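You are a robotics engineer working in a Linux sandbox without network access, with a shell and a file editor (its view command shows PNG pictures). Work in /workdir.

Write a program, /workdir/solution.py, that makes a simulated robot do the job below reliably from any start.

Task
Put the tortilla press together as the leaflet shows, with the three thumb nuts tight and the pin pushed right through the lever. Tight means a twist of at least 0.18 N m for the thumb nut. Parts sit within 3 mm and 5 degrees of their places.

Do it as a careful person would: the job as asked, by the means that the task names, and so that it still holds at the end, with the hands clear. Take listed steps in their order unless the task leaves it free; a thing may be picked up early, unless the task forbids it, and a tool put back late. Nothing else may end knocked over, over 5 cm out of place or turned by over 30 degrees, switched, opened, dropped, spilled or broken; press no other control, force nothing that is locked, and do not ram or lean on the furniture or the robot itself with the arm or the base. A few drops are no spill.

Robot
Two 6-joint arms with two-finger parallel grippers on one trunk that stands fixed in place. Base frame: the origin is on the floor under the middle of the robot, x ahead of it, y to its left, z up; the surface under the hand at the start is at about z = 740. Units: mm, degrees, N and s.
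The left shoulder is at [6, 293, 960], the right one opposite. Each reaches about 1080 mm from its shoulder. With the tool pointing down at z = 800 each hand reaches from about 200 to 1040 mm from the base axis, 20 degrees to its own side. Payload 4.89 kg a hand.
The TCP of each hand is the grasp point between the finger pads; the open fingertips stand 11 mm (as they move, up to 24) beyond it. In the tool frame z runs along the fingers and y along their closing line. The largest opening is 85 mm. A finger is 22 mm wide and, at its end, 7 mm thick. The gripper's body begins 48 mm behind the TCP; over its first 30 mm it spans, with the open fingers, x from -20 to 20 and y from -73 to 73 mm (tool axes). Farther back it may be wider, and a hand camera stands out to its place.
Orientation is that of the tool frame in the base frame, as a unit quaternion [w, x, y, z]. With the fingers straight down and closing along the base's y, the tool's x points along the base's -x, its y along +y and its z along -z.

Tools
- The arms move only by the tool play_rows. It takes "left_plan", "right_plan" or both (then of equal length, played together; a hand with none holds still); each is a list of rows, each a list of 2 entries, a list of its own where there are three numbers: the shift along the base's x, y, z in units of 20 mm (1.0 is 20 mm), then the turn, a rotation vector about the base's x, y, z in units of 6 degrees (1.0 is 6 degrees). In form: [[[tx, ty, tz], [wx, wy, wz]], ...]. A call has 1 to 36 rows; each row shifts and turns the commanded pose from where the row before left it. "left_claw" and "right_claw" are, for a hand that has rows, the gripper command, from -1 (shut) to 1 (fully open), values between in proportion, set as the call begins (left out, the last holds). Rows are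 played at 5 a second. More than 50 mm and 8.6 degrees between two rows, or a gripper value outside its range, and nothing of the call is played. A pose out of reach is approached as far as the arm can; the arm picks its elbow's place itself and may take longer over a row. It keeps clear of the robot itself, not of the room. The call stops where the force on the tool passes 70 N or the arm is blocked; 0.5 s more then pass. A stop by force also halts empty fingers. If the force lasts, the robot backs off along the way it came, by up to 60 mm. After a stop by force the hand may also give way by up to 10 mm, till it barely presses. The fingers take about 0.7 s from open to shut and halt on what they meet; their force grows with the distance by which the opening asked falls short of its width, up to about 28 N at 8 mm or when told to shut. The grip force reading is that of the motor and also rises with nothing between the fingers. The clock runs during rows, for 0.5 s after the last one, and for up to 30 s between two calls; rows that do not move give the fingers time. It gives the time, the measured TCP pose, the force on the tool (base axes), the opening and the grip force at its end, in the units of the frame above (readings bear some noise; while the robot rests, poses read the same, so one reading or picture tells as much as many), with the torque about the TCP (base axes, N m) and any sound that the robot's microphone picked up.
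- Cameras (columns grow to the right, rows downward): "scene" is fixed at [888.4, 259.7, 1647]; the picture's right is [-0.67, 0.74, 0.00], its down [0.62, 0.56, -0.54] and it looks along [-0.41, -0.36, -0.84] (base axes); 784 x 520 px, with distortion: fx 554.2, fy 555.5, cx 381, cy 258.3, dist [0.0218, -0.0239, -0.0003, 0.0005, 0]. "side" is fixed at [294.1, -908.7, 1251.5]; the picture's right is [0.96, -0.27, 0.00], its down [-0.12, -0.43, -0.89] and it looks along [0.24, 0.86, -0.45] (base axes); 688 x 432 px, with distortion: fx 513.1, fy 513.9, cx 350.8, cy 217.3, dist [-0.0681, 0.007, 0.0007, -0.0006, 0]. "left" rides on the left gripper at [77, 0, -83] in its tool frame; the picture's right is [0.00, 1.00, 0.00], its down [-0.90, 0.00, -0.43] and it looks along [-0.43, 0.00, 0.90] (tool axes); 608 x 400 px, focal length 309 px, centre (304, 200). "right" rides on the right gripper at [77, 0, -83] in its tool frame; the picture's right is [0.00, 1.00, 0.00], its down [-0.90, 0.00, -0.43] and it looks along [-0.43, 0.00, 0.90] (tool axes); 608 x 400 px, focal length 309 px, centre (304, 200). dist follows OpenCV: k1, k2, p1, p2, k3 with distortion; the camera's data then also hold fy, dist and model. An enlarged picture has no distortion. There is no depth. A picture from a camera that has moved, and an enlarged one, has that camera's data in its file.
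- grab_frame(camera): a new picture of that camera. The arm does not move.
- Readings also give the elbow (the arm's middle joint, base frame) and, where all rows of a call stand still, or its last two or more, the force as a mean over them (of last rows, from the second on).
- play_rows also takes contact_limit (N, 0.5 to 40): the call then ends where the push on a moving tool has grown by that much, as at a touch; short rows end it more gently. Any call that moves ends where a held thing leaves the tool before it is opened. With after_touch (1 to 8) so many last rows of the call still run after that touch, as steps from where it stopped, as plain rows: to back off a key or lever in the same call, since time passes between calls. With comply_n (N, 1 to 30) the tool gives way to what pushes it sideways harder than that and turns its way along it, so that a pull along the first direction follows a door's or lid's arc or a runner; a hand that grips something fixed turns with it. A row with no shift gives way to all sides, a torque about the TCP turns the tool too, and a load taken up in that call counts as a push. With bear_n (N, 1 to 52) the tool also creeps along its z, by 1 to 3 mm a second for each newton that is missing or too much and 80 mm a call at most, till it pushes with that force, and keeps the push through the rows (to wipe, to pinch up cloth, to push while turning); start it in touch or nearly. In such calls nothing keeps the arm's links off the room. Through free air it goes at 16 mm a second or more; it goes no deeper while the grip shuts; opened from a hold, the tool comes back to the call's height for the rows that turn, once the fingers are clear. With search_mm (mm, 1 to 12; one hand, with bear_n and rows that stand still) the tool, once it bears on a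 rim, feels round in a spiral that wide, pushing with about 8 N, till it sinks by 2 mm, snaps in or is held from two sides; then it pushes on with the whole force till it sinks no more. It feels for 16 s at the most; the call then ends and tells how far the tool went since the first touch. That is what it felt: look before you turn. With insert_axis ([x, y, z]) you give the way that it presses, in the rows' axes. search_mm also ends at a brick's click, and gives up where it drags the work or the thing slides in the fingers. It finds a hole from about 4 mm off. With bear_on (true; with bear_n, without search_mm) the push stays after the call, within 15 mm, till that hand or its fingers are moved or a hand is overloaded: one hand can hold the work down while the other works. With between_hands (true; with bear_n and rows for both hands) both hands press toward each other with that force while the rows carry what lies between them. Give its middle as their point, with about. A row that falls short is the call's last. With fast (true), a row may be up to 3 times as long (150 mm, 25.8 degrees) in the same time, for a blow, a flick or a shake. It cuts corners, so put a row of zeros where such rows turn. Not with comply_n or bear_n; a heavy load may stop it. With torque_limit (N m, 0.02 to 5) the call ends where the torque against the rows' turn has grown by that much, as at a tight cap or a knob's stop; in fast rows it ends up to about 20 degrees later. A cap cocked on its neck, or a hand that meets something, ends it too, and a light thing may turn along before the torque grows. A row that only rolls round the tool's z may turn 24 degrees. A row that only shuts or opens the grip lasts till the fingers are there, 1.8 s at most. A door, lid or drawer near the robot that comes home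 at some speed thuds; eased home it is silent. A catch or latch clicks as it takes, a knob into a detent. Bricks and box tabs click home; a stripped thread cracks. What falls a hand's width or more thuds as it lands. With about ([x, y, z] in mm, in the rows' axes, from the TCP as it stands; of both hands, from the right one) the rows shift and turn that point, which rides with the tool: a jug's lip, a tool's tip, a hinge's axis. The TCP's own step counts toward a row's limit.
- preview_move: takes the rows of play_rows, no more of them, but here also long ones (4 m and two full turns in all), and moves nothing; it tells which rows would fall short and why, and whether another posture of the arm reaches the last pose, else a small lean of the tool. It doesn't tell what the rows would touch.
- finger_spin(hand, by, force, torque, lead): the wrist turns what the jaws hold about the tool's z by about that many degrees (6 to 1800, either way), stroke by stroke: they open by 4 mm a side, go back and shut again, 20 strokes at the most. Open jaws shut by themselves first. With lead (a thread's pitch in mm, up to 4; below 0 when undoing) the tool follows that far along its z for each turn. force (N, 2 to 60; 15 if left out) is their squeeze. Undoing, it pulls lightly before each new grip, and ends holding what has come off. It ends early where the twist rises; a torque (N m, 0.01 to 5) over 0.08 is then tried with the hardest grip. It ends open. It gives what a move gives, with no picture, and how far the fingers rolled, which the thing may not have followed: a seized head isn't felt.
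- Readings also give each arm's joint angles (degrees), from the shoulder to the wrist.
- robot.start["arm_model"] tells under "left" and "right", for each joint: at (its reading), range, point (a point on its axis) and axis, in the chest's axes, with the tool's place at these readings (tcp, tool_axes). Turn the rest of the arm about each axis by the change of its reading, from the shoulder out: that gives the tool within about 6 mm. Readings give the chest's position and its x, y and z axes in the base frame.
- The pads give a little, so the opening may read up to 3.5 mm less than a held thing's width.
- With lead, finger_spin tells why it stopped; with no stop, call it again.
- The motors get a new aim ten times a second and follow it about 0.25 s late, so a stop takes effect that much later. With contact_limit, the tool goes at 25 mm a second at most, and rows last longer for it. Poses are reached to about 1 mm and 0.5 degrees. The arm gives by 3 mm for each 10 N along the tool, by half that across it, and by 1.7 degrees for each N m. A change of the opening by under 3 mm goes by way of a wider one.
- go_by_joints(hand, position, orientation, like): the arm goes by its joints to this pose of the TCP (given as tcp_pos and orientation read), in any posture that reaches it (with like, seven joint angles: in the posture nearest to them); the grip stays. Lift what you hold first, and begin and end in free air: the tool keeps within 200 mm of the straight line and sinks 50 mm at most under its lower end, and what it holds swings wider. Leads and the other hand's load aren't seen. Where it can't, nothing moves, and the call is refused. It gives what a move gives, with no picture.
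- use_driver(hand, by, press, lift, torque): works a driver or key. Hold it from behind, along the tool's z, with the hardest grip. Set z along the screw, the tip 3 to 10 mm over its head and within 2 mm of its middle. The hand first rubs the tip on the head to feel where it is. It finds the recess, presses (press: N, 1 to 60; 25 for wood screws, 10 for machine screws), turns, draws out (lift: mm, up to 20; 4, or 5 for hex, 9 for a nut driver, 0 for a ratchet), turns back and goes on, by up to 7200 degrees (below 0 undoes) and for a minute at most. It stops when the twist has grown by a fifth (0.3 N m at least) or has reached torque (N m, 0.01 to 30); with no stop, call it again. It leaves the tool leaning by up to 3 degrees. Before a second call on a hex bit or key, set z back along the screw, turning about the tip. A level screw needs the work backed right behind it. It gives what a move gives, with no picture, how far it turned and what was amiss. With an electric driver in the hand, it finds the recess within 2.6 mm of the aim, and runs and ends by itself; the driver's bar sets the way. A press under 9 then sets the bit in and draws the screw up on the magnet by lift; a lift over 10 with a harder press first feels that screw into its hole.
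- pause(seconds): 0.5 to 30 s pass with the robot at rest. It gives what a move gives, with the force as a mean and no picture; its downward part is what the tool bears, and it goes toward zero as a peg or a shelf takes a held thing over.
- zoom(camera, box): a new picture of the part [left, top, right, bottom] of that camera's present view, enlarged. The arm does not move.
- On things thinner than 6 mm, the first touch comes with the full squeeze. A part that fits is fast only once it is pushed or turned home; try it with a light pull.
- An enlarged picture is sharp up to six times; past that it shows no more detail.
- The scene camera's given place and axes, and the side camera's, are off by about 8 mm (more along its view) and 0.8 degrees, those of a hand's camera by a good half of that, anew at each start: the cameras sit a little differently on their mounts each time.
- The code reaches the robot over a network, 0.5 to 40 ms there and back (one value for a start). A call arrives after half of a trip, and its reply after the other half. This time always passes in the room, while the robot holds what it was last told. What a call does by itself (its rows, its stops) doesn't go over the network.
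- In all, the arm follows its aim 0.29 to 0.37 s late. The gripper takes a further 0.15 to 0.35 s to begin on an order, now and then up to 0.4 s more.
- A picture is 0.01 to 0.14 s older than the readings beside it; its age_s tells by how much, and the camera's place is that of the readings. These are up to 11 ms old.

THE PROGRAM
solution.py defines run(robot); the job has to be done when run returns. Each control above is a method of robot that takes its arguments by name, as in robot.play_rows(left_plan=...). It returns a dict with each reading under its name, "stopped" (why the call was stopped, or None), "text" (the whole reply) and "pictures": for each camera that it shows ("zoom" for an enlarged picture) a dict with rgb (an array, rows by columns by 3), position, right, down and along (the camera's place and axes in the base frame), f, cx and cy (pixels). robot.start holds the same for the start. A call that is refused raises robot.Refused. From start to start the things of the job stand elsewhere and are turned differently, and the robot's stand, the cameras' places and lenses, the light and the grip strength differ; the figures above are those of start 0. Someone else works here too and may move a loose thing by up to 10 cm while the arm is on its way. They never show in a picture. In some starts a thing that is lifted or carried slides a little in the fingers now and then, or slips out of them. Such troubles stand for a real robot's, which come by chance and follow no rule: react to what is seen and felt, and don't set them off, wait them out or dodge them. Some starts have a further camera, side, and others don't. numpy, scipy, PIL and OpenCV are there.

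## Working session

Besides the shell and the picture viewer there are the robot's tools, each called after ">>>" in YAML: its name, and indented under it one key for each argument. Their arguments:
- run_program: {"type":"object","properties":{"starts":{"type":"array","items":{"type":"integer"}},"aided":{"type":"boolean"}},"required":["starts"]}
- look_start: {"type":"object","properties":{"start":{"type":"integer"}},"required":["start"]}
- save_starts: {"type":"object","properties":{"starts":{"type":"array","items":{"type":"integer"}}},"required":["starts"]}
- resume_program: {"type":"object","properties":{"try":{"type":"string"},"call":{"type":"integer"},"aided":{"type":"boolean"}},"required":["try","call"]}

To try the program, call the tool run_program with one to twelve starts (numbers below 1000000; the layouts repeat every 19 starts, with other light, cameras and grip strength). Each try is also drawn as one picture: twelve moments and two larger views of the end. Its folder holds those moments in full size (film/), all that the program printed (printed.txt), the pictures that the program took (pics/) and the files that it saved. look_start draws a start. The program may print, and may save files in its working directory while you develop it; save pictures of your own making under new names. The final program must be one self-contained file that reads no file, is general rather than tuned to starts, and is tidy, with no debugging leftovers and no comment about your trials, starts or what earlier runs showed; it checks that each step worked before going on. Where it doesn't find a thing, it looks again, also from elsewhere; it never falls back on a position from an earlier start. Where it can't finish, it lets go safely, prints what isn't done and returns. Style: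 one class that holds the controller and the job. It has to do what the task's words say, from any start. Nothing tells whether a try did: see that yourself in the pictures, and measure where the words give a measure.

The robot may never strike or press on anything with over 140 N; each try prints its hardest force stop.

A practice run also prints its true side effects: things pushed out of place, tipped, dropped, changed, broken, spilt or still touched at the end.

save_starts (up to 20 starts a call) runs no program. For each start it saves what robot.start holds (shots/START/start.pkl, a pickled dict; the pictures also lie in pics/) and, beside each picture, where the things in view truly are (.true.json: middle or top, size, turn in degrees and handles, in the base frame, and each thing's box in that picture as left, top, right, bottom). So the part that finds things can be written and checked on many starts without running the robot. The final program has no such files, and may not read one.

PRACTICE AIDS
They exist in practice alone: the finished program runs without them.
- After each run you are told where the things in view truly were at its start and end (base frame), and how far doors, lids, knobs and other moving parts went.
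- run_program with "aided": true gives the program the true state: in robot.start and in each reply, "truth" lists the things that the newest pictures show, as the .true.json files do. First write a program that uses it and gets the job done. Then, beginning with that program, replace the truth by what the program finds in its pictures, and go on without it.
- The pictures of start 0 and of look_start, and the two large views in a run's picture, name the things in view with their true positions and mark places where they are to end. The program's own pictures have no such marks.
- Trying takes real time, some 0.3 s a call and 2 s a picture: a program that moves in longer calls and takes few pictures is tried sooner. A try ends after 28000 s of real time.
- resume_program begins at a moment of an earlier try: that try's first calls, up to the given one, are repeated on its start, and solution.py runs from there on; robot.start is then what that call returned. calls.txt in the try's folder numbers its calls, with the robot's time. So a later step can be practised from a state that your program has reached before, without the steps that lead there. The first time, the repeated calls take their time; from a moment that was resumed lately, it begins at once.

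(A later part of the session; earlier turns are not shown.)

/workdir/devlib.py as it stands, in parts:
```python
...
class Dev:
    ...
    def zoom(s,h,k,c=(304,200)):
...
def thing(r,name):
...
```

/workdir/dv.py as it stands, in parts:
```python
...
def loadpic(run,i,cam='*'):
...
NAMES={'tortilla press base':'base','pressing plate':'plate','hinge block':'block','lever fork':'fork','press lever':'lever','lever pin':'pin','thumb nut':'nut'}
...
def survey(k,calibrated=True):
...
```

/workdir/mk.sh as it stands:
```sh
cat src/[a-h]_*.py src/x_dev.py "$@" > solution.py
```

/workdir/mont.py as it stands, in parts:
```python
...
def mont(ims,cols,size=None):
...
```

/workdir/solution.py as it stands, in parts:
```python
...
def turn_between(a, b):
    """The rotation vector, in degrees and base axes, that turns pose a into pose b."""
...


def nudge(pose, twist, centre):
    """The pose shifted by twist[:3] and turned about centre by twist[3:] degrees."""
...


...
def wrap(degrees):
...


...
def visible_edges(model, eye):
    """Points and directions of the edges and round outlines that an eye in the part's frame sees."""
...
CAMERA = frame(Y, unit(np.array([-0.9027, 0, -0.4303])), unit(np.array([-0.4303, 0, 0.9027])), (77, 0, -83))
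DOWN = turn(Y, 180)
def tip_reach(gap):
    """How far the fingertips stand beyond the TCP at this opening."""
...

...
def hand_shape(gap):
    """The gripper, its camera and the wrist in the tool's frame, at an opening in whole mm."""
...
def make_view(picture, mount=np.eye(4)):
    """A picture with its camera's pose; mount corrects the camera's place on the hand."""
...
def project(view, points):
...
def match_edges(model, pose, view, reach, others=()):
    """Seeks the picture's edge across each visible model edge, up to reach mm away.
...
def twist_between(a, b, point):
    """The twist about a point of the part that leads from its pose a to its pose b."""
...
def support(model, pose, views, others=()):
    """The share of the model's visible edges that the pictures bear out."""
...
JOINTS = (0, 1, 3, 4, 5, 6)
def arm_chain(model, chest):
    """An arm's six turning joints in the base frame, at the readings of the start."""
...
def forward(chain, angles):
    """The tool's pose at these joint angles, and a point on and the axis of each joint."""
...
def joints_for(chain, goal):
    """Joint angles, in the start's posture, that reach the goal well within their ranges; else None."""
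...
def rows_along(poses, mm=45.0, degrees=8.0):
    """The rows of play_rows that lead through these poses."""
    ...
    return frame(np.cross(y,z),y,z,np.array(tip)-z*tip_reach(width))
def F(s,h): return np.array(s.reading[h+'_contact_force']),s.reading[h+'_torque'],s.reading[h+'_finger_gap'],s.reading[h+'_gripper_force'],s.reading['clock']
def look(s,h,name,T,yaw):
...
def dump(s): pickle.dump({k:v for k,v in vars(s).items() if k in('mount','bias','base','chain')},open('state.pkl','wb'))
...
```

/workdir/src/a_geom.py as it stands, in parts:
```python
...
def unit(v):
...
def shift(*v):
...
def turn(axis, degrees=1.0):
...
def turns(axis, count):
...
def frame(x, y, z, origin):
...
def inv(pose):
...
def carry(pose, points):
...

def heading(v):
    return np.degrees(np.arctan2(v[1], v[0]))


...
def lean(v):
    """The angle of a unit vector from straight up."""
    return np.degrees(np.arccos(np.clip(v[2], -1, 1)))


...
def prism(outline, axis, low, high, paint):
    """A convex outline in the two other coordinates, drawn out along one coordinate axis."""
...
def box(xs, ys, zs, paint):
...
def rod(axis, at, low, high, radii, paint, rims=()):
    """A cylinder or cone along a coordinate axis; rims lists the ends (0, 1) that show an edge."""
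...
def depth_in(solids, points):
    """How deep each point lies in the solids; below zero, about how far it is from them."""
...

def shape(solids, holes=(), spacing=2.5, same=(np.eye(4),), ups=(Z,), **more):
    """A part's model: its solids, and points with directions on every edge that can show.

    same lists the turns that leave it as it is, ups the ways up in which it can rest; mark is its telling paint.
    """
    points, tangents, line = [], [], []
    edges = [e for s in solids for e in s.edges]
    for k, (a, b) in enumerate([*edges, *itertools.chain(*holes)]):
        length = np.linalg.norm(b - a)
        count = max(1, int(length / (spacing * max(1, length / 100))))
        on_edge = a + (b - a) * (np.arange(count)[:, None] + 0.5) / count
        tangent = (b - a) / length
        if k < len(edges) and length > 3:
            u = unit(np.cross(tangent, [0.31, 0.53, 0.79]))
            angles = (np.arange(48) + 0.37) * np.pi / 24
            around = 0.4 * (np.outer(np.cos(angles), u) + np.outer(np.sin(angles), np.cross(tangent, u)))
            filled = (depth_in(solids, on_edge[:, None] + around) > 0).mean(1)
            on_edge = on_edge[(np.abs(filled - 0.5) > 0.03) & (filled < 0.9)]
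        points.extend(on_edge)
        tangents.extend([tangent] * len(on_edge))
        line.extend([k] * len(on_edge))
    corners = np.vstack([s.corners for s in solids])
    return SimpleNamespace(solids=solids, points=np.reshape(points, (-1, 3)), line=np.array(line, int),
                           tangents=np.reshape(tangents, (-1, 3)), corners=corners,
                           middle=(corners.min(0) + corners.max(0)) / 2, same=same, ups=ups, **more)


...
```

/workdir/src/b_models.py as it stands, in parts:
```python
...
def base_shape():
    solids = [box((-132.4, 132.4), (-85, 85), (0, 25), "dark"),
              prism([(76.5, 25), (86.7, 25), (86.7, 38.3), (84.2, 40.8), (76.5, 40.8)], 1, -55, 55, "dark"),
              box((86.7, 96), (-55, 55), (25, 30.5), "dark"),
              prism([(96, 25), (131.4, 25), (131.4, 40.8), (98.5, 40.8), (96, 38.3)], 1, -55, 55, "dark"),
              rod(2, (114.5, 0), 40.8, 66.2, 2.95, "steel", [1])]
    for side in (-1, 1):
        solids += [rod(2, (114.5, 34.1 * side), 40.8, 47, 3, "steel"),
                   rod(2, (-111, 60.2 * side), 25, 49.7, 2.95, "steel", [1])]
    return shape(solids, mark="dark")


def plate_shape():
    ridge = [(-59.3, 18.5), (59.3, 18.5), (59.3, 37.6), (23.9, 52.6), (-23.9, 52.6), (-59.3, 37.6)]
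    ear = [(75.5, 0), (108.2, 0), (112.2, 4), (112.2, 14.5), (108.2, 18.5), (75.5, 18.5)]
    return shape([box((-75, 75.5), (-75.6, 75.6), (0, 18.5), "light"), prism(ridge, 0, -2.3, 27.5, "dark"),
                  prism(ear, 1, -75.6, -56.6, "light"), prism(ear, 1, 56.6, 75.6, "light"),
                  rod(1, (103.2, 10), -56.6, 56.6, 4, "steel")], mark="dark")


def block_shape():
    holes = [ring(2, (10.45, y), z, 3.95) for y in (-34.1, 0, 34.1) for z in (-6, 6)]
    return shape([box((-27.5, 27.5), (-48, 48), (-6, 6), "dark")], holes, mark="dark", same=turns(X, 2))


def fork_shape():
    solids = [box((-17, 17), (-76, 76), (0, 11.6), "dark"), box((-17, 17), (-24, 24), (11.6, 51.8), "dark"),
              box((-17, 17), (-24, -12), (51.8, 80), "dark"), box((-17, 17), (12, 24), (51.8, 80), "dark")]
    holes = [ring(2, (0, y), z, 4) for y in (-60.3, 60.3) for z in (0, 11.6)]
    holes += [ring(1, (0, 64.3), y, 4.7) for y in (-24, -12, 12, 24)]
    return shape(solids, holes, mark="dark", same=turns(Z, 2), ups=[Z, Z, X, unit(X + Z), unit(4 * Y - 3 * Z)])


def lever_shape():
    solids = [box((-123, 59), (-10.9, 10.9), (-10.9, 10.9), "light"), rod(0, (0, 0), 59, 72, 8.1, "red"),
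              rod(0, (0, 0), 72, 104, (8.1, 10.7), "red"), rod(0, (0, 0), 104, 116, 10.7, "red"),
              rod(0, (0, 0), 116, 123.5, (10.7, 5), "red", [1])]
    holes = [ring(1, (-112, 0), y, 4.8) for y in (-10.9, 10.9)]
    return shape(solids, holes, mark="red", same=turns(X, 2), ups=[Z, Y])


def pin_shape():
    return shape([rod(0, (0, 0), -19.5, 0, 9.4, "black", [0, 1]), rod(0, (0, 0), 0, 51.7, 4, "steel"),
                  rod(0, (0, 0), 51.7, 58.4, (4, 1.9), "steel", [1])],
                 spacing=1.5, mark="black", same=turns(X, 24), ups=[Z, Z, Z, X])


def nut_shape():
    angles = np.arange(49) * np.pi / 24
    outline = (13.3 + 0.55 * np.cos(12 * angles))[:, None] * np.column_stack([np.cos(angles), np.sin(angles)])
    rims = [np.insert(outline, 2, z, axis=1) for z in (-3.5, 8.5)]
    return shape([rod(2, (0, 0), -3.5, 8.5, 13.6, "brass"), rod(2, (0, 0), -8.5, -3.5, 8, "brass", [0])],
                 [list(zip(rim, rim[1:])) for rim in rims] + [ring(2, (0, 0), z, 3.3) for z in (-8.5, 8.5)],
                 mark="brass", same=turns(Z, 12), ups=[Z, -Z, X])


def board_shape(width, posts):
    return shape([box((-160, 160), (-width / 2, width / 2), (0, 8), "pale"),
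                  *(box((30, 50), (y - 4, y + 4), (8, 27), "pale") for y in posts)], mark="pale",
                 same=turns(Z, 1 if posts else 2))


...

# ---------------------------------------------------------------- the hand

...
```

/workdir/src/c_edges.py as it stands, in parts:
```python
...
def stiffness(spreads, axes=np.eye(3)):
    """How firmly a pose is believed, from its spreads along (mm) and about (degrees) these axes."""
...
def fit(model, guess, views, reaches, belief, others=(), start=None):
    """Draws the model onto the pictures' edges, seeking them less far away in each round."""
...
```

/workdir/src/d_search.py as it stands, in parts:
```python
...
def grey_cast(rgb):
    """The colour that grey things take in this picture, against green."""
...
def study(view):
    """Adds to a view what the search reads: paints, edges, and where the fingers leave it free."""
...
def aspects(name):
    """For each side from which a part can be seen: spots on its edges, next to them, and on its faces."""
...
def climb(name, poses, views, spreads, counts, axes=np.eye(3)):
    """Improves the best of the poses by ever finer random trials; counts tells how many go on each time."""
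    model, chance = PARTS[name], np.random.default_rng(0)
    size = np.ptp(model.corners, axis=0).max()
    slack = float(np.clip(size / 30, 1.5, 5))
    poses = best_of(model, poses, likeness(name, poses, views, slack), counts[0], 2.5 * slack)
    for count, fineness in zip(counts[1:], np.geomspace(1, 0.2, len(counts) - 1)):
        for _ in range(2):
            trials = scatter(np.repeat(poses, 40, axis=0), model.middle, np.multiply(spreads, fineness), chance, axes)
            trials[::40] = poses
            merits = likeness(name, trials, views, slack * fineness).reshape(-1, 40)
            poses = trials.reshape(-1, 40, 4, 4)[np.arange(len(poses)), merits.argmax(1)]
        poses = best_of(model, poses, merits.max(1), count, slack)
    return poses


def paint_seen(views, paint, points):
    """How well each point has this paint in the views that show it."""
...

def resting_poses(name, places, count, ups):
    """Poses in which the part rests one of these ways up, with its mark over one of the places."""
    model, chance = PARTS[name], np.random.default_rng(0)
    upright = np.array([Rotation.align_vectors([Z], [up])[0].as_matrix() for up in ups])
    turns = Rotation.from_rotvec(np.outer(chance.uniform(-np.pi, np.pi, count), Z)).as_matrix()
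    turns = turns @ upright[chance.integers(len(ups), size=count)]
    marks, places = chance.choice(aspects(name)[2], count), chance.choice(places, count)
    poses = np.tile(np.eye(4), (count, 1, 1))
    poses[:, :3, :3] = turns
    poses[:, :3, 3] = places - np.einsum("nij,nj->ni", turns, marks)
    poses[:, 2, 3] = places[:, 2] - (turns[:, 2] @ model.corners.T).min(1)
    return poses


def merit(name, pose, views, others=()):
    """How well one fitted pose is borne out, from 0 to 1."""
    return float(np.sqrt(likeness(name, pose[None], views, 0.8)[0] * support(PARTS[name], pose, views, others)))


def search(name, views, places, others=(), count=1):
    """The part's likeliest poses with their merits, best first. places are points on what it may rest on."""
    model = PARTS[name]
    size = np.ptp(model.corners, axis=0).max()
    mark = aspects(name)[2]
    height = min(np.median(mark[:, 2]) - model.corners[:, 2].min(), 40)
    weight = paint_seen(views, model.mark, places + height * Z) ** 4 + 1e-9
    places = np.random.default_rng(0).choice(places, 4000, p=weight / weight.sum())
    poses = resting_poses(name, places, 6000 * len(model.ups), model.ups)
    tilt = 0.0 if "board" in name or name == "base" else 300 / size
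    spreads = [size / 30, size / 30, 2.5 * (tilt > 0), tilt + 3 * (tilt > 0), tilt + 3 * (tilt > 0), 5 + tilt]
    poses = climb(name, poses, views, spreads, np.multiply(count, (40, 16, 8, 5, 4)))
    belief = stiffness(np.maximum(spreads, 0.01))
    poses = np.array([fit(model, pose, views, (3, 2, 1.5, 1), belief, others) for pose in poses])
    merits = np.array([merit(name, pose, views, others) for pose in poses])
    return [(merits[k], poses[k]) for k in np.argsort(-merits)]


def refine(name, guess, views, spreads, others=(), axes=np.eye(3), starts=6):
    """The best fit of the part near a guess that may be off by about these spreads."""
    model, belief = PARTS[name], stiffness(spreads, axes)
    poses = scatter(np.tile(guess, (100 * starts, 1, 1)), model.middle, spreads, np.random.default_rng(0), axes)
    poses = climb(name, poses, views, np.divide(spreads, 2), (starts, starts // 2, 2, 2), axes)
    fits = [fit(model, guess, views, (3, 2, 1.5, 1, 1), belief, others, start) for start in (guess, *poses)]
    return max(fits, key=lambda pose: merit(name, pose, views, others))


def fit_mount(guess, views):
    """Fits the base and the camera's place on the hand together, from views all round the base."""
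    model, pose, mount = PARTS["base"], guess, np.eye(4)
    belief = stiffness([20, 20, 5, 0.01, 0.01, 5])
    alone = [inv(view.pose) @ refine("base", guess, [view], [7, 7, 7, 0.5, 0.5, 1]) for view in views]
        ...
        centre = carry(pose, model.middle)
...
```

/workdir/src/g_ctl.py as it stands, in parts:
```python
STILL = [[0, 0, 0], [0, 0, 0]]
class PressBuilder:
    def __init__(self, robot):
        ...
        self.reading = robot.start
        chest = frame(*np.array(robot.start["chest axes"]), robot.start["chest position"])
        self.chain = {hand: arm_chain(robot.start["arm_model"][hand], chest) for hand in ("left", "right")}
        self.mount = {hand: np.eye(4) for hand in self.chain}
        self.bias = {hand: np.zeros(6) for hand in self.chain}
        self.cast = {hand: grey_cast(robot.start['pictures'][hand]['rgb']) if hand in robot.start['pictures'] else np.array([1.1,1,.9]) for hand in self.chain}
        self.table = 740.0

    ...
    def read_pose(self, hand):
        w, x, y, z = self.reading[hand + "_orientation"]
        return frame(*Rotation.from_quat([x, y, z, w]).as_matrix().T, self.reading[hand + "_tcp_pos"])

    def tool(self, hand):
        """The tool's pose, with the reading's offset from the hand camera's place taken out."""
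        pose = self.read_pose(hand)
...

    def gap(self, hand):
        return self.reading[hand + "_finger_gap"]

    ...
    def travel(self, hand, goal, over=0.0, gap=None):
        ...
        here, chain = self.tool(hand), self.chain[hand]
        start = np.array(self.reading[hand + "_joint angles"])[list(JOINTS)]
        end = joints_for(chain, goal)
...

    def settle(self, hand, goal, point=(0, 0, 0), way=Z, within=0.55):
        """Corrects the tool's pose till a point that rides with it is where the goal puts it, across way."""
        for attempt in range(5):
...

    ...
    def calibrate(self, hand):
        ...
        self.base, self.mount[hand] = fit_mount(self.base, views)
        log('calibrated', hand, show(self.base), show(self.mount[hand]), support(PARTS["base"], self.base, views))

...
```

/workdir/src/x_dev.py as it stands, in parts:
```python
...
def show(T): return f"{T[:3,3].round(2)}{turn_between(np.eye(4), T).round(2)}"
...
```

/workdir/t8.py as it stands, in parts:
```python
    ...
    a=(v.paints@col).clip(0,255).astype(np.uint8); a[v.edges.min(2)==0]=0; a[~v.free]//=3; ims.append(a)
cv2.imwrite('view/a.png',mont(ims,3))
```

```bash
cd /workdir; cp -r src src_old; python3 - <<'E'
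s=open('src/a_geom.py').read()
s=s.replace('''def shape(solids, holes=(), spacing=2.5, same=(np.eye(4),), ups=(Z,), **more):
    """A part's model: its solids, and points with directions on every edge that can show.

    same lists the turns that leave it as it is, ups the ways up in which it can rest; mark is its telling paint.
    """''','''def shape(solids, holes=(), spacing=2.5, **traits):
    """A thing's model: its solids, and points with directions on every edge that can show.

    Its traits: mark, its telling paint; same, the turns that leave it as it is; twins, those that
    nearly do; ups, the ways up in which it can rest; perches, the heights over the table at which it
    may lie; grips, each a point, a closing line, a width, and how far beyond it the fingertips may go.
    """''')
s=s.replace('''    return SimpleNamespace(solids=solids, points=np.reshape(points, (-1, 3)), line=np.array(line, int),
                           tangents=np.reshape(tangents, (-1, 3)), corners=corners,
                           middle=(corners.min(0) + corners.max(0)) / 2, same=same, ups=ups, **more)
''','''    points = np.reshape(points, (-1, 3))
    traits = {"same": [np.eye(4)], "twins": [], "ups": [Z], "perches": (0, 8), "grips": [], **traits}
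    return SimpleNamespace(solids=solids, points=points, tangents=np.reshape(tangents, (-1, 3)),
                           line=np.array(line, int), corners=corners, outline=np.vstack([corners, points]),
                           middle=(corners.min(0) + corners.max(0)) / 2, size=np.ptp(corners, axis=0).max(), **traits)
''')
s=s.replace('''def heading(v):''','''def turn_onto(a, b):
    """The least turn that lays the direction a along b."""
    return frame(*Rotation.align_vectors([b], [a])[0].as_matrix().T, np.zeros(3))


def heading(v):''')
s=s.replace('''    """The angle of a unit vector from straight up."""
    return np.degrees(np.arccos(np.clip(v[2], -1, 1)))''','''    """The angle of unit vectors from straight up."""
    return np.degrees(np.arccos(np.clip(v[..., 2], -1, 1)))''')
open('src/a_geom.py','w').write(s)

s=open('src/b_models.py').read()
s=s.replace('return shape(solids, mark="dark")\n\n\ndef plate','return shape(solids, mark="dark", perches=(0,))\n\n\ndef plate')
s=s.replace('''rod(1, (103.2, 10), -56.6, 56.6, 4, "steel")], mark="dark")''','''rod(1, (103.2, 10), -56.6, 56.6, 4, "steel")],
                 mark="dark", perches=(0, 8, 25), grips=[((12.6, 0, 36), X, 30, (12, 7))])''')
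s=s.replace('''holes, mark="dark", same=turns(X, 2))''','''holes, mark="dark", same=turns(X, 2),
                 twins=[turn(Z, 180)], ups=[Z, Z, Z, X, Y],
                 grips=[((0, 0, 0), X, 55, (3.7, 2)), ((15, 0, 0), Z, 12, (8,)), ((-15, 0, 0), Z, 12, (8,))])''')
s=s.replace('''same=turns(Z, 2), ups=[Z, Z, X, unit(X + Z), unit(4 * Y - 3 * Z)])''','''same=turns(Z, 2), ups=[Z, Z, X, unit(X + Z), unit(4 * Y - 3 * Z), -Z],
                 grips=[((0, 0, 54), Y, 48, (8, 3)), ((0, 0, 38), X, 34, (10, 4))])''')
s=s.replace('''same=turns(X, 2), ups=[Z, Y])''','''same=turns(X, 2), twins=[turn(X, 90)], ups=[Z, Y],
                 grips=[((x, 0, 0), way, 22, (7, 4)) for x in (-5, 25, -35) for way in (Y, Z)])''')
s=s.replace('''same=turns(X, 24), ups=[Z, Z, Z, X])''','''same=turns(X, 24), ups=[Z, Z, Z, X], perches=(0, 8, 17),
                 grips=[((-13.5, 0, 0), Y, 19, (8, 6, 4))])''')
s=s.replace('''mark="brass", same=turns(Z, 12), ups=[Z, -Z, X])''','''mark="brass", same=turns(Z, 12), twins=[shift(0, 0, 5) @ turn(X, 180)], ups=[Z, -Z, X],
                 grips=[((0, 0, 2.5), turn(Z, 15)[:3, 0], 27, (8, 5.5, 3, 1))])''')
i=s.index('def board_shape'); j=s.index('# ---------------------------------------------------------------- the hand')
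s=s[:i]+'''def board_shape(width):
    return shape([box((-160, 160), (-width / 2, width / 2), (0, 8), "pale")], mark="pale", same=turns(Z, 2), perches=(0,))


NUTS = ("first nut", "second nut", "third nut")
LOOSE = ("plate", "lever", "fork", "block", *NUTS, "pin")
BOARDS = ("wide board", "narrow board")
PARTS = {"base": base_shape(), "plate": plate_shape(), "block": block_shape(), "fork": fork_shape(),
         "lever": lever_shape(), "pin": pin_shape(), **dict.fromkeys(NUTS, nut_shape()),
         "wide board": board_shape(230), "narrow board": board_shape(210),
         "pin's rest": shape([box((3, 45), (-9, 9), (-20, -4.5), "pale")]),
         "leaflet": shape([prism([(0, 0), (2, 0), (137, 265), (135, 265)], 1, -210, 210, "grey")], mark="grey")}


'''+s[j:]
open('src/b_models.py','w').write(s)

s=open('src/d_search.py').read()
s=s.replace('''    size = np.ptp(model.corners, axis=0).max()
    slack = float(np.clip(size / 30, 1.5, 5))''','''    slack = float(np.clip(model.size / 30, 1.5, 5))''')
i=s.index('def resting_poses'); j=s.index('def merit(')
s=s[:i]+'''def resting_poses(name, places, count):
    """Poses in which the thing rests with its mark over one of the places; a part may also lean."""
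    model, chance = PARTS[name], np.random.default_rng(0)
    upright = np.array([turn_onto(up, Z)[:3, :3] for up in model.ups])
    leaning = chance.normal(size=(count, 3)) * [15, 15, 0] * (chance.random((count, 1)) < 0.3) * (name in LOOSE)
    spins = Rotation.from_rotvec(np.outer(chance.uniform(-np.pi, np.pi, count), Z))
    axes = (spins * Rotation.from_rotvec(leaning, degrees=True)).as_matrix()
    axes = axes @ upright[chance.integers(len(upright), size=count)]
    marks, places = chance.choice(aspects(name)[2], count), chance.choice(places, count)
    poses = np.tile(np.eye(4), (count, 1, 1))
    poses[:, :3, :3] = axes
    poses[:, :3, 3] = places - np.einsum("nij,nj->ni", axes, marks)
    poses[:, 2, 3] = places[:, 2] - (axes[:, 2] @ model.corners.T).min(1)
    return poses


'''+s[j:]
i=s.index('def search('); j=s.index('def refine(')
s=s[:i]+'''def overlap(model, pose, others):
    """The share of a thing's outline that would lie deep in other things."""
    points = carry(pose, model.outline + 0.2 * (model.middle - model.outline))
    return np.mean(np.max([np.zeros(len(points)), *(depth_in(solids, carry(inv(at), points)) for solids, at in others)],
                          axis=0) > 2)


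def best_fits(name, poses, views, others):
    """The best of these poses, fitted to the views, each with its merit, best first."""
    model = PARTS[name]
    tilt = 300 / model.size
    spreads = np.array([model.size / 30, model.size / 30, 2.5, tilt + 3, tilt + 3, tilt + 5])
    if name not in LOOSE:
        spreads[2:5] = 0.01
    poses = climb(name, poses, views, spreads, (50, 20, 10, 6, 5))
    poses = [fit(model, pose, views, (3, 2, 1.5, 1), stiffness(spreads), others) for pose in poses]
    fits = [(merit(name, pose, views, others), pose) for pose in poses if overlap(model, pose, others) < 0.15]
    return sorted(fits, key=lambda found: -found[0])


def search(name, views, places, others=()):
    """The thing's likeliest poses with their merits, best first. places are points on what it may rest on."""
    model = PARTS[name]
    height = min(np.median(aspects(name)[2][:, 2]) - model.corners[:, 2].min(), 40)
    weight = paint_seen(views, model.mark, places + height * Z) ** 4 + 1e-9
    for solids, pose in others:
        for rise in (height, 10):
            weight[depth_in(solids, carry(inv(pose), places + rise * Z)) > -3 * (rise == 10)] = 1e-12
    places = np.random.default_rng(0).choice(places, 4000, p=weight / weight.sum())
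    return best_fits(name, resting_poses(name, places, 6000 * len(model.ups)), views, others)


'''+s[j:]
open('src/d_search.py','w').write(s)
E
cat > t9.py <<'E'
from dv import *
NAMES.update({'plain parts board':'narrow board','notched parts board':'wide board'})
g=np.mgrid[260:1000:4,-640:560:4].reshape(2,-1).T.astype(float)
for k in (map(int,sys.argv[1].split(',')) if len(sys.argv)>1 else range(19)):
    vs,truth,base=survey(k); line=f'{k:2d}'; poses={'base':base}; t0=time.time()
    for name in (*LOOSE,*BOARDS):
        M=PARTS[name]
        pl=np.vstack([np.c_[g,np.full(len(g),740+z)] for z in M.perches])
        R=search(name,vs,pl,[(PARTS[n].solids,T) for n,T in poses.items()])
        tr=[t for t in truth if NAMES.get(t['name'])==name.split()[-1] or NAMES.get(t['name'])==name]
        def err(T): return min(np.linalg.norm((carry(T,M.middle)-t['centre'])[:2 if 'board' in name else 3]) for t in tr)
        if not R: line+=f' | {name[:5]} NONE'; continue
        m,T=R[0]; poses[name]=T; bad=[m for m,T in R if err(T)>15]
        line+=f" | {name[:3]} {'' if err(T)<6 else 'FAIL'}{m:.2f}(e{err(T):.0f},t{lean(T[:3,2]):.0f})/{max(bad+[0]):.2f}"
    print(line,round(time.time()-t0),flush=True)
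E
(python3 t9.py 0,1,2,3,4,5,6,7,8,9 > /tmp/a.txt 2>&1 &  python3 t9.py 10,11,12,13,14,15,16,17,18 > /tmp/b.txt 2>&1; wait); cat /tmp/a.txt /tmp/b.txt
```

```text
 0 | pla 0.61(e3,t1)/0.00 | lev 0.69(e5,t1)/0.00 | for 0.63(e2,t1)/0.00 | blo 0.65(e2,t5)/0.00 | fir 0.55(e3,t4)/0.00 | sec 0.53(e3,t3)/0.00 | thi 0.54(e3,t8)/0.00 | pin FAIL0.66(e595,t107)/0.66 | wid 0.57(e2,t0)/0.49 | nar 0.50(e1,t0)/0.47 15
 1 | pla 0.61(e3,t0)/0.00 | lev 0.60(e3,t1)/0.00 | for 0.67(e3,t1)/0.00 | blo 0.66(e3,t3)/0.00 | fir 0.62(e2,t4)/0.00 | sec 0.63(e3,t9)/0.00 | thi 0.58(e1,t3)/0.00 | pin FAIL0.59(e628,t22)/0.59 | wid 0.59(e2,t0)/0.53 | nar 0.48(e1,t0)/0.42 14
 2 | pla 0.69(e2,t1)/0.00 | lev 0.71(e3,t0)/0.00 | for 0.67(e2,t1)/0.00 | blo 0.72(e3,t2)/0.00 | fir 0.60(e3,t5)/0.00 | sec 0.58(e2,t2)/0.00 | thi 0.54(e4,t6)/0.00 | pin FAIL0.59(e603,t27)/0.59 | wid 0.60(e1,t0)/0.55 | nar 0.49(e2,t0)/0.40 14
 3 | pla 0.72(e2,t1)/0.00 | lev 0.76(e2,t1)/0.00 | for 0.73(e3,t0)/0.00 | blo 0.81(e2,t1)/0.00 | fir 0.69(e2,t1)/0.00 | secon NONE | third NONE | pin FAIL0.61(e640,t106)/0.61 | wid 0.67(e2,t0)/0.40 | nar FAIL0.48(e1017,t0)/0.48 13
 4 | pla 0.68(e3,t1)/0.00 | lev 0.62(e1,t2)/0.00 | for 0.71(e3,t0)/0.00 | blo 0.71(e3,t3)/0.00 | fir 0.72(e2,t1)/0.00 | sec 0.65(e3,t6)/0.00 | third NONE | pin FAIL0.60(e405,t104)/0.60 | wid 0.58(e1,t0)/0.51 | nar FAIL0.56(e976,t0)/0.56 14
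 5 | pla 0.62(e4,t1)/0.00 | lev 0.70(e2,t1)/0.00 | for 0.71(e3,t88)/0.60 | blo 0.72(e2,t1)/0.00 | fir 0.73(e3,t5)/0.00 | sec 0.71(e2,t3)/0.00 | thi 0.70(e2,t6)/0.00 | pin FAIL0.65(e703,t73)/0.65 | wid 0.65(e3,t0)/0.48 | nar 0.51(e0,t0)/0.40 14
 6 | pla 0.68(e3,t1)/0.00 | lev 0.77(e4,t89)/0.00 | for 0.71(e5,t1)/0.45 | blo 0.77(e3,t0)/0.00 | fir 0.68(e3,t5)/0.00 | sec 0.68(e3,t2)/0.00 | thi 0.68(e3,t4)/0.00 | pin 0.59(e5,t19)/0.51 | wid 0.63(e3,t0)/0.38 | nar FAIL0.61(e472,t0)/0.61 14
 7 | pla 0.69(e2,t0)/0.00 | lev 0.73(e3,t89)/0.00 | for 0.64(e1,t1)/0.00 | blo 0.67(e2,t5)/0.00 | fir 0.60(e3,t3)/0.00 | sec 0.59(e2,t6)/0.00 | thi 0.61(e2,t2)/0.00 | pin FAIL0.59(e292,t21)/0.59 | wid 0.63(e1,t0)/0.54 | nar 0.50(e1,t0)/0.41 14
 8 | pla 0.56(e4,t1)/0.00 | lev 0.63(e3,t101)/0.00 | for 0.61(e1,t1)/0.00 | blo 0.63(e5,t3)/0.00 | fir 0.63(e4,t3)/0.00 | sec 0.61(e4,t7)/0.00 | thi 0.61(e4,t7)/0.00 | pin FAIL0.62(e687,t60)/0.62 | wid 0.63(e1,t0)/0.41 | nar 0.46(e1,t0)/0.44 14
 9 | pla 0.65(e3,t2)/0.00 | lev 0.70(e3,t4)/0.00 | for 0.76(e2,t1)/0.00 | blo 0.72(e2,t1)/0.00 | fir 0.68(e3,t3)/0.00 | sec 0.66(e3,t4)/0.00 | thi 0.65(e3,t7)/0.00 | pin FAIL0.63(e534,t67)/0.63 | wid 0.62(e2,t0)/0.54 | nar FAIL0.56(e1000,t0)/0.56 14
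10 | pla 0.67(e2,t0)/0.00 | lev 0.68(e1,t1)/0.00 | for 0.68(e2,t1)/0.00 | blo 0.74(e3,t0)/0.00 | fir 0.63(e2,t5)/0.00 | sec 0.59(e4,t8)/0.00 | thi 0.57(e3,t4)/0.00 | pin FAIL0.65(e557,t65)/0.65 | wid 0.64(e1,t0)/0.56 | nar FAIL0.62(e993,t0)/0.62 14
11 | pla 0.59(e2,t1)/0.00 | lev 0.64(e3,t2)/0.00 | for FAIL0.65(e9,t1)/0.00 | blo 0.63(e4,t5)/0.00 | fir 0.57(e2,t9)/0.00 | sec 0.59(e3,t6)/0.00 | thi 0.58(e3,t7)/0.00 | pin FAIL0.65(e591,t69)/0.65 | wid FAIL0.55(e458,t0)/0.55 | nar FAIL0.50(e490,t0)/0.50 14
12 | pla 0.65(e3,t1)/0.00 | lev 0.75(e2,t0)/0.00 | for 0.72(e4,t0)/0.00 | blo 0.74(e3,t0)/0.00 | fir 0.68(e3,t5)/0.00 | sec 0.66(e2,t5)/0.00 | thi 0.65(e1,t7)/0.00 | pin FAIL0.65(e564,t74)/0.65 | wid 0.64(e1,t0)/0.55 | nar FAIL0.60(e992,t0)/0.60 14
13 | pla 0.65(e2,t1)/0.00 | lev 0.61(e3,t1)/0.00 | for 0.59(e2,t56)/0.00 | blo 0.77(e1,t2)/0.00 | fir 0.57(e2,t5)/0.00 | sec 0.49(e3,t6)/0.00 | thi 0.49(e3,t2)/0.00 | pin FAIL0.60(e592,t63)/0.60 | wid 0.54(e1,t0)/0.51 | nar FAIL0.51(e997,t0)/0.51 14
14 | pla 0.68(e2,t1)/0.00 | lev 0.79(e1,t0)/0.00 | for 0.72(e2,t0)/0.00 | blo 0.76(e3,t2)/0.00 | fir 0.66(e2,t0)/0.00 | sec 0.63(e2,t3)/0.00 | thi 0.66(e2,t4)/0.00 | pin FAIL0.54(e573,t15)/0.54 | wid 0.69(e0,t0)/0.49 | nar 0.55(e2,t0)/0.48 14
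15 | pla 0.64(e3,t1)/0.00 | lev 0.77(e4,t0)/0.00 | for 0.76(e2,t4)/0.00 | blo 0.73(e2,t1)/0.00 | fir 0.62(e4,t7)/0.00 | sec 0.61(e4,t4)/0.00 | thi 0.58(e4,t3)/0.00 | pin FAIL0.62(e348,t108)/0.62 | wid 0.67(e3,t0)/0.43 | nar 0.54(e1,t0)/0.48 14
16 | pla 0.57(e5,t1)/0.00 | lev 0.54(e3,t94)/0.00 | for 0.63(e3,t1)/0.00 | blo 0.68(e3,t1)/0.00 | fir 0.49(e5,t7)/0.00 | sec 0.49(e5,t5)/0.00 | thi 0.46(e4,t6)/0.00 | pin 0.44(e5,t4)/0.41 | wid 0.58(e1,t0)/0.51 | nar 0.54(e2,t0)/0.51 14
17 | pla 0.68(e3,t0)/0.00 | lev 0.61(e4,t1)/0.00 | for 0.69(e3,t1)/0.00 | blo 0.73(e3,t0)/0.00 | fir 0.59(e3,t10)/0.00 | sec 0.58(e3,t4)/0.00 | thi 0.58(e4,t10)/0.00 | pin FAIL0.48(e588,t80)/0.48 | wid 0.58(e1,t0)/0.43 | nar 0.52(e2,t0)/0.43 14
18 | pla 0.67(e1,t0)/0.00 | lev 0.72(e2,t6)/0.00 | for 0.71(e2,t0)/0.00 | blo 0.71(e2,t3)/0.00 | fir 0.65(e2,t4)/0.00 | sec 0.61(e3,t7)/0.00 | thi 0.61(e2,t1)/0.00 | pin FAIL0.62(e288,t24)/0.62 | wid 0.67(e1,t0)/0.45 | nar 0.50(e2,t0)/0.44 14
```

```bash
cd /workdir; cat > src/d2_room.py <<'E'

# ---------------------------------------------------------------- the room on the table

CELL, CORNER = 3.0, np.array([180.0, -780.0])
GRID = CORNER + CELL * np.mgrid[:360, :500].transpose(1, 2, 0)


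def cell(points):
    """The row and column of the grid under each point."""
    return tuple(np.clip(((points[..., :2] - CORNER) / CELL).round().astype(int), 0, np.array(GRID.shape[:2]) - 1).T)


def table_top(views, height):
    """Which cells belong to the table: the hull of the widest grey surface at its height."""
    grey = paint_seen(views, "grey", np.insert(GRID, 2, height, axis=2).reshape(-1, 3)).reshape(GRID.shape[:2])
    grey = cv2.morphologyEx((grey > 0.7).astype(np.uint8), cv2.MORPH_OPEN, np.ones((4, 4), np.uint8))
    _, labels, stats, _ = cv2.connectedComponentsWithStats(grey)
    large = np.flatnonzero(stats[1:, cv2.CC_STAT_AREA] > 0.25 * stats[1:, cv2.CC_STAT_AREA].max(initial=0)) + 1
    if not len(large):
        return np.ones(GRID.shape[:2], bool)
    hull = cv2.convexHull(cv2.findNonZero(np.isin(labels, large).astype(np.uint8)))
    return cv2.fillConvexPoly(np.zeros_like(grey), hull, 1) > 0


def relief(things, table, margin=0):
    """The height of the topmost surface within margin mm of each cell."""
    heights = np.full(GRID.shape[:2], table, np.float32)
    for solids, pose in things:
        for s in solids:
            corners, normals = carry(pose, s.corners), s.normals @ pose[:3, :3].T
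            patch = tuple(slice(a, b + 1) for a, b in zip(cell(corners.min(0)), cell(corners.max(0))))
            rise = np.where(np.abs(normals[:, 2]) < 1e-6, 1e-6, normals[:, 2])
            planes = (s.offsets + normals @ pose[:3, 3] - GRID[patch] @ normals[:, :2].T) / rise
            top, bottom = planes[..., rise > 0].min(-1), planes[..., rise < 0].max(-1)
            heights[patch] = np.where(top > bottom, np.maximum(top, heights[patch]), heights[patch])
    return cv2.dilate(heights, cv2.getStructuringElement(cv2.MORPH_ELLIPSE, (2 * round(margin / CELL) + 1,) * 2))


def clearance(points, things, table):
    """About how far the points keep from the table and the things, up to 10 mm."""
    least = min(10, points[:, 2].min() - table)
    for solids, pose in things:
        local, corners = carry(inv(pose), points), np.vstack([s.corners for s in solids])
        near = np.all((local > corners.min(0) - least) & (local < corners.max(0) + least), axis=1)
        if least > 0 and near.any():
            least = min(least, -depth_in(solids, local[near]).max())
    return least
E
python3 - <<'E'
s=open('/workdir/src/d_search.py').read()
i=s.index('def overlap('); j=s.index('def refine(')
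s=s[:i]+'''def crowded(model, poses, others):
    """Which of the poses would put the thing's middle into the bulk of another thing."""
    middles = poses[:, :3, :3] @ model.middle + poses[:, :3, 3]
    result = np.zeros(len(poses), bool)
    for solids, at in others:
        local = carry(inv(at), middles)
        result |= depth_in(solids, local) > -0.35 * np.ptp(model.corners, axis=0).min()
    return result


def best_fits(name, poses, views, others):
    """The best of these poses, fitted to the views, each with its merit, best first."""
    model = PARTS[name]
    tilt = 300 / model.size
    spreads = np.array([model.size / 30, model.size / 30, 2.5, tilt + 3, tilt + 3, tilt + 5])
    if name not in LOOSE:
        spreads[2:5] = 0.01
    poses = poses[~crowded(model, poses, others)]
    if not len(poses):
        return []
    poses = np.array([fit(model, pose, views, (3, 2, 1.5, 1), stiffness(spreads), others)
                      for pose in climb(name, poses, views, spreads, (50, 20, 10, 6, 5))])
    fits = [(merit(name, pose, views, others), pose) for pose in poses[~crowded(model, poses, others)]]
    return sorted(fits, key=lambda found: -found[0])


def search(name, views, places, others=()):
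    """The thing's likeliest poses with their merits, best first. places are points on what it may rest on."""
    model = PARTS[name]
    height = min(np.median(aspects(name)[2][:, 2]) - model.corners[:, 2].min(), 40)
    weight = paint_seen(views, model.mark, places + height * Z) ** 4 + 1e-9
    for solids, pose in others:
        weight[depth_in(solids, carry(inv(pose), places + max(height, 9) * Z)) > -4] = 1e-12
    places = np.random.default_rng(0).choice(places, 4000, p=weight / weight.sum())
    return best_fits(name, resting_poses(name, places, 6000 * len(model.ups)), views, others)


'''+s[j:]
open('/workdir/src/d_search.py','w').write(s)
E
mv src/d2_room.py src/e_room.py; mv src/e_arm.py src/f_arm.py
cat > t10.py <<'E'
from dv import *
ims=[]
for k in range(19):
    vs,_,_=survey(k)
    g=paint_seen(vs,"grey",np.insert(GRID,2,740,axis=2).reshape(-1,3)).reshape(GRID.shape[:2])
    m=table_top(vs,740); im=np.dstack([g*255,g*255,g*155+m*100]).astype(np.uint8); cv2.putText(im,str(k),(5,25),0,1,(0,255,0),2); ims.append(im)
cv2.imwrite('view/a.png',mont(ims,5,(300,216)))
E
python3 t10.py
```

```text
(no output)
```

View /workdir/view/a.png

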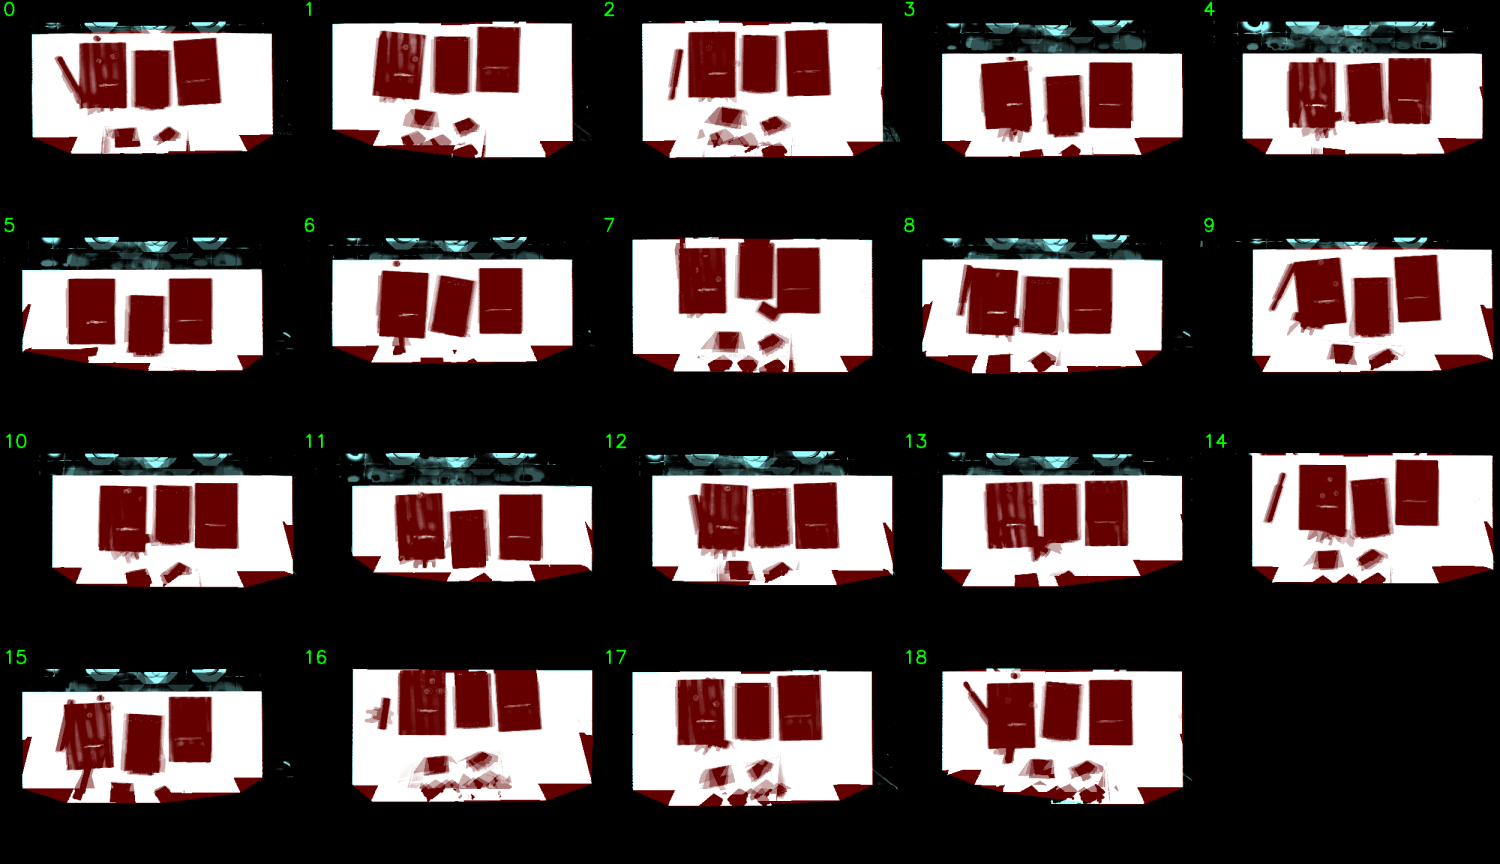

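```bash
cd /workdir; python3 - <<'E'
s=open('/workdir/src/d_search.py').read()
s=s.replace('''        local = carry(inv(at), middles)
        result |= depth_in(solids, local) > -0.35 * np.ptp(model.corners, axis=0).min()
''','''        result |= depth_in(solids, carry(inv(at), middles)) > -1.5
''')
s=s.replace('''def fit_mount(''','''def tidy(name, pose):
    """The same pose, told with the part's top as near to up as it goes, and level if it nearly is."""
    model = PARTS[name]
    if name == "pin" and abs(pose[2, 0]) < 0.9:
        across = unit(np.cross(Z, pose[:3, 0]))
        pose = frame(pose[:3, 0], across, np.cross(pose[:3, 0], across), pose[:3, 3])
    pose = max((pose @ same for same in model.same), key=lambda other: other[2, 2])
    if np.radians(lean(pose[:3, 2])) * model.size < 2:
        middle = carry(pose, model.middle)
        pose = shift(middle) @ turn_onto(pose[:3, 2], Z) @ shift(-middle) @ pose
    return pose


def fit_mount(''')
open('/workdir/src/d_search.py','w').write(s)
E
cat > src/g_plan.py <<'E'

# ---------------------------------------------------------------- the leaflet's steps, and grasps

def step(name, seat, hover, lead, probes, way=-Z, within=2.5, after_fork=False):
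    """A part goes along way onto its seat in the press's frame, from hover mm off.

    lead is its point that has to meet first; it is seated when its probes are within so many mm.
    """
    return SimpleNamespace(name=name, seat=seat, hover=hover, lead=np.array(lead, float), probes=probes,
                           way=way, within=within, after_fork=after_fork)


THREAD = 5.8    # how far a nut goes down from where its thread takes, to tight
FORK_SEAT = shift(-111, 0, 25)


def nut_step(name, x, y, tight):
    return step(name, shift(x, y, tight + THREAD), 12, (0, 0, -8.5), [(0, 0, -8.5), (0, 0, 8.5)])


STEPS = [step("plate", shift(-11.85, 0, 25), 20, (103.2, 0, 10), [(103.2, 0, 10), (20, -50, 0), (20, 50, 0)]),
         step("block", shift(104.05, 0, 46.8), 30, (10.45, 0, -6), [(10.45, -34, 0), (10.45, 34, 0), (-20, 0, 0)]),
         nut_step(NUTS[0], 114.5, 0, 61.4),
         step("fork", FORK_SEAT, 29, (0, 0, 0), [(0, -60, 0), (0, 60, 0), (0, 0, 64)]),
         nut_step(NUTS[1], -111, 60.2, 45.1),
         nut_step(NUTS[2], -111, -60.2, 45.1),
         step("lever", shift(1, 0, 88.7), 32, (-112, 0, 0), [(-112, -10, 0), (-112, 10, 0), (0, 0, 0)],
              within=2.2, after_fork=True),
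         step("pin", shift(-111, -24, 89.3) @ turn(Z, 90), 63, (55, 0, 0), [(0, 0, 0), (30, 0, 0)],
              way=Y, after_fork=True)]


@functools.cache
def grasps(name):
    """Every way to grip a part: the tool's pose in the part's frame, the width, the lean that
    the hand has once the part is upright, and how little that grip is liked."""
    model, result = PARTS[name], []
    same = np.array(model.same)
    for rank, (point, closing, width, depths) in enumerate(model.grips):
        first = X if closing[2] else -Z
        for angle, flip, (shallow, depth) in itertools.product(range(0, 360, 15), (1, -1), enumerate(depths)):
            y, z = flip * closing, turn(closing, angle)[:3, :3] @ first
            tool = frame(np.cross(y, z), y, z, point + z * (depth - tip_reach(width)))
            askew = lean(-(same @ tool)[:, :3, 2]).min()
            dislike = 0.4 * rank + 0.8 * shallow + askew / 8 + (name in ("pin", "lever") and tool[0, 0] > 0.5)
            result += [SimpleNamespace(tool=turned @ tool, width=width, askew=askew, dislike=dislike) for turned in same]
    return result


def cheapest(options, extra):
    """Of (cost, option) pairs, the option whose cost and extra(option) together are least; None if all are endless."""
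    best, least = None, np.inf
    for cost, option in sorted(options, key=lambda pair: pair[0]):
        if cost >= least:
            break
        cost += extra(option)
        if cost < least:
            best, least = option, cost
    return best


def viewpoint(target, yaw, pitch, distance):
    """The tool's pose from which its camera looks at the target, pitch degrees off straight down."""
    camera = turn(Z, yaw) @ turn(Y, 25.5 - pitch) @ DOWN @ CAMERA
    camera[:3, 3] = target - distance * camera[:3, 2]
    return camera @ inv(CAMERA)
E
rm src/g_ctl.py
cat > src/h_ctl.py <<'E'

# ---------------------------------------------------------------- the controller

OPEN = 85            # the widest gap, mm
TALLEST = 105        # no part stands higher than this over the table
MOST_LEAN = 50       # of a hand that sets a part down, degrees
STROKE = 70          # of the wrist on a nut, degrees
TWIST = 0.3          # to which the nuts are tightened, N m
ROUNDS = 10          # of looking and acting, for each step


class PressBuilder:
    """Follows the leaflet. Each round looks at the press and the step's part, and does what is still lacking.

    Whatever isn't as it should be raises RuntimeError, and the round begins anew.
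    """

    def __init__(self, robot):
        self.robot, self.reading = robot, robot.start
        chest = frame(*np.array(robot.start["chest axes"]), robot.start["chest position"])
        self.arms = [SimpleNamespace(side=side, sign=sign, chain=arm_chain(robot.start["arm_model"][side], chest),
                                     f=robot.start["pictures"][side]["f"], mount=np.eye(4), bias=np.zeros(6),
                                     size=np.array(robot.start["pictures"][side]["rgb"].shape[1::-1]),
                                     cast=grey_cast(robot.start["pictures"][side]["rgb"]), table=740.0)
                     for side, sign in (("right", -1), ("left", 1))]
        self.arm = self.arms[1]
        self.poses = {}             # where each thing was last seen
        self.riding = {"base"}      # what goes along when the base moves
        self.tight, self.done = set(), set()
        self.load = None
        self.on_table = None
        self.troubles = 0
        self.chance = np.random.default_rng(0)

    # ------------------------------------------------------------ readings and moves

    def read_pose(self):
        w, x, y, z = self.reading[self.arm.side + "_orientation"]
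        return frame(*Rotation.from_quat([x, y, z, w]).as_matrix().T, self.reading[self.arm.side + "_tcp_pos"])

    def tool(self):
        """The tool's pose, with the reading's offset from the hand camera's place taken out."""
        pose = self.read_pose()
        return nudge(pose, self.arm.bias, pose[:3, 3])

    def gap(self):
        return self.reading[self.arm.side + "_finger_gap"]

    def grips(self, width):
        return abs(self.gap() - width) < 4.5 and self.reading[self.arm.side + "_gripper_force"] > 8

    def play(self, rows, gap=None, **options):
        """Plays rows for the working hand; gap is the opening to ask for. Tells why it stopped early, if it did."""
        if gap is not None:
            options[self.arm.side + "_claw"] = float(np.clip(2 * gap / OPEN - 1, -1, 1))
        for first in range(0, len(rows), 36):
            self.reading = self.robot.play_rows(**{self.arm.side + "_plan": rows[first:first + 36]}, **options)
            if self.reading["stopped"]:
                log('    stop', self.reading["stopped"][:110], self.tool()[:3, 3], self.reading[self.arm.side + "_contact_force"], self.gap())  # dev
                break
        if self.load and not self.grips(self.load.width):
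            name, self.poses[self.load.name] = self.load.name, self.tool() @ self.load.held
            self.load = None
            raise RuntimeError(f"the {name} slipped out of the fingers")
        return self.reading["stopped"]

    def move(self, *poses, gap=None, mm=40.0):
        """Goes through the poses in free air."""
        if self.play(rows_along([self.tool(), *poses], mm) + [STILL] * 2, gap):
            raise RuntimeError("the arm was stopped on its way")

    def feel(self, goal, limit=8, mm=5.0, **options):
        """Goes slowly toward the goal; tells whether it got there without meeting anything."""
        return not self.play(rows_along([self.tool(), goal], mm, 3) + [STILL] * 2, contact_limit=limit, **options)

    def travel(self, goal, gap=None):
        """Goes up, over all that stands in the way, and gently down to the goal."""
        here, chain = self.tool(), self.arm.chain
        start = np.array(self.reading[self.arm.side + "_joint angles"])[list(JOINTS)]
        end = joints_for(chain, goal)
        if end is None:
            raise RuntimeError("a pose is out of reach")
        count = int(max(np.linalg.norm(goal[:3, 3] - here[:3, 3]) / 36, np.abs(end - start).max() / 6.5)) + 1
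        path = [here]
        for share in np.arange(1, count) / count:
            path.append(forward(chain, start + share * (end - start))[0])
            path[-1][:3, 3] = here[:3, 3] + share * (goal[:3, 3] - here[:3, 3])
        path.append(goal)
        heights, points = self.skyline(), self.outline(max(gap or 0, self.gap()))
        level = max(pose[2, 3] + self.lift_needed(pose, points, heights) for pose in path)
        path = [shift(0, 0, max(0, level - pose[2, 3])) @ pose for pose in path]
        if level > here[2, 3] + 2:
            self.move(path[0], mm=25)
        self.move(*path[1:], gap=gap)
        if level > goal[2, 3] + 0.5 and not self.feel(goal):
            raise RuntimeError("the hand met something on its way down")

    def settle(self, goal, point=(0, 0, 0), way=np.zeros(3), within=0.55):
        """Corrects the tool's pose till a point that rides with it is where the goal puts it, across way."""
        for attempt in range(6):
            miss = twist_between(self.tool(), goal, point)
            miss[:3] -= way * (miss[:3] @ way)
            if np.linalg.norm(miss[:3]) < within + 0.05 * attempt and np.abs(miss[3:]).max() < 0.47:
                break
            miss[3:] *= np.abs(miss[3:]) > 0.3
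            self.move(nudge(self.tool(), 0.7 * miss, carry(self.tool(), point)), mm=5)
        log('    settled', attempt, miss)  # dev

    def park(self):
        self.travel(shift(470, 490 * self.arm.sign, self.arm.table + 310) @ DOWN, OPEN)

    def use(self, arm):
        if arm is not self.arm:
            self.park()
            self.arm = arm

    # ------------------------------------------------------------ what is in the way

    def things(self, *without):
        """The solids and poses of all that is known to stand on the table."""
        without += (self.load.name,) if self.load else ()
        return [(PARTS[name].solids, pose) for name, pose in self.poses.items() if name not in without]

    def outline(self, gap):
        """Points all over the hand and its load, in the tool's frame."""
        points = hand_shape(min(round(gap), OPEN)).outline
        return np.vstack([points, carry(self.load.held, PARTS[self.load.name].outline)]) if self.load else points

    def skyline(self):
        """The heights to keep above. A load goes low, so that it has not far to fall."""
        heights = relief(self.things(), self.arm.table, 24)
        if self.load and all(name in self.poses for name in LOOSE):
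            return heights + 16
        return np.maximum(heights, self.arm.table + TALLEST) + 16

    @staticmethod
    def lift_needed(tool, points, heights):
        points = carry(tool, points)
        return (heights[cell(points)] - points[:, 2]).max()

    def awkwardness(self, tool, gaps, things):
        """What speaks against a pose of the hand at these openings; endless if it is out of reach or touches."""
        points = carry(tool, np.vstack([hand_shape(round(gap)).outline for gap in gaps]))
        if clearance(points, things, self.arm.table) < 1.2:
            return np.inf
        angles = joints_for(self.arm.chain, tool)
        if angles is None:
            return np.inf
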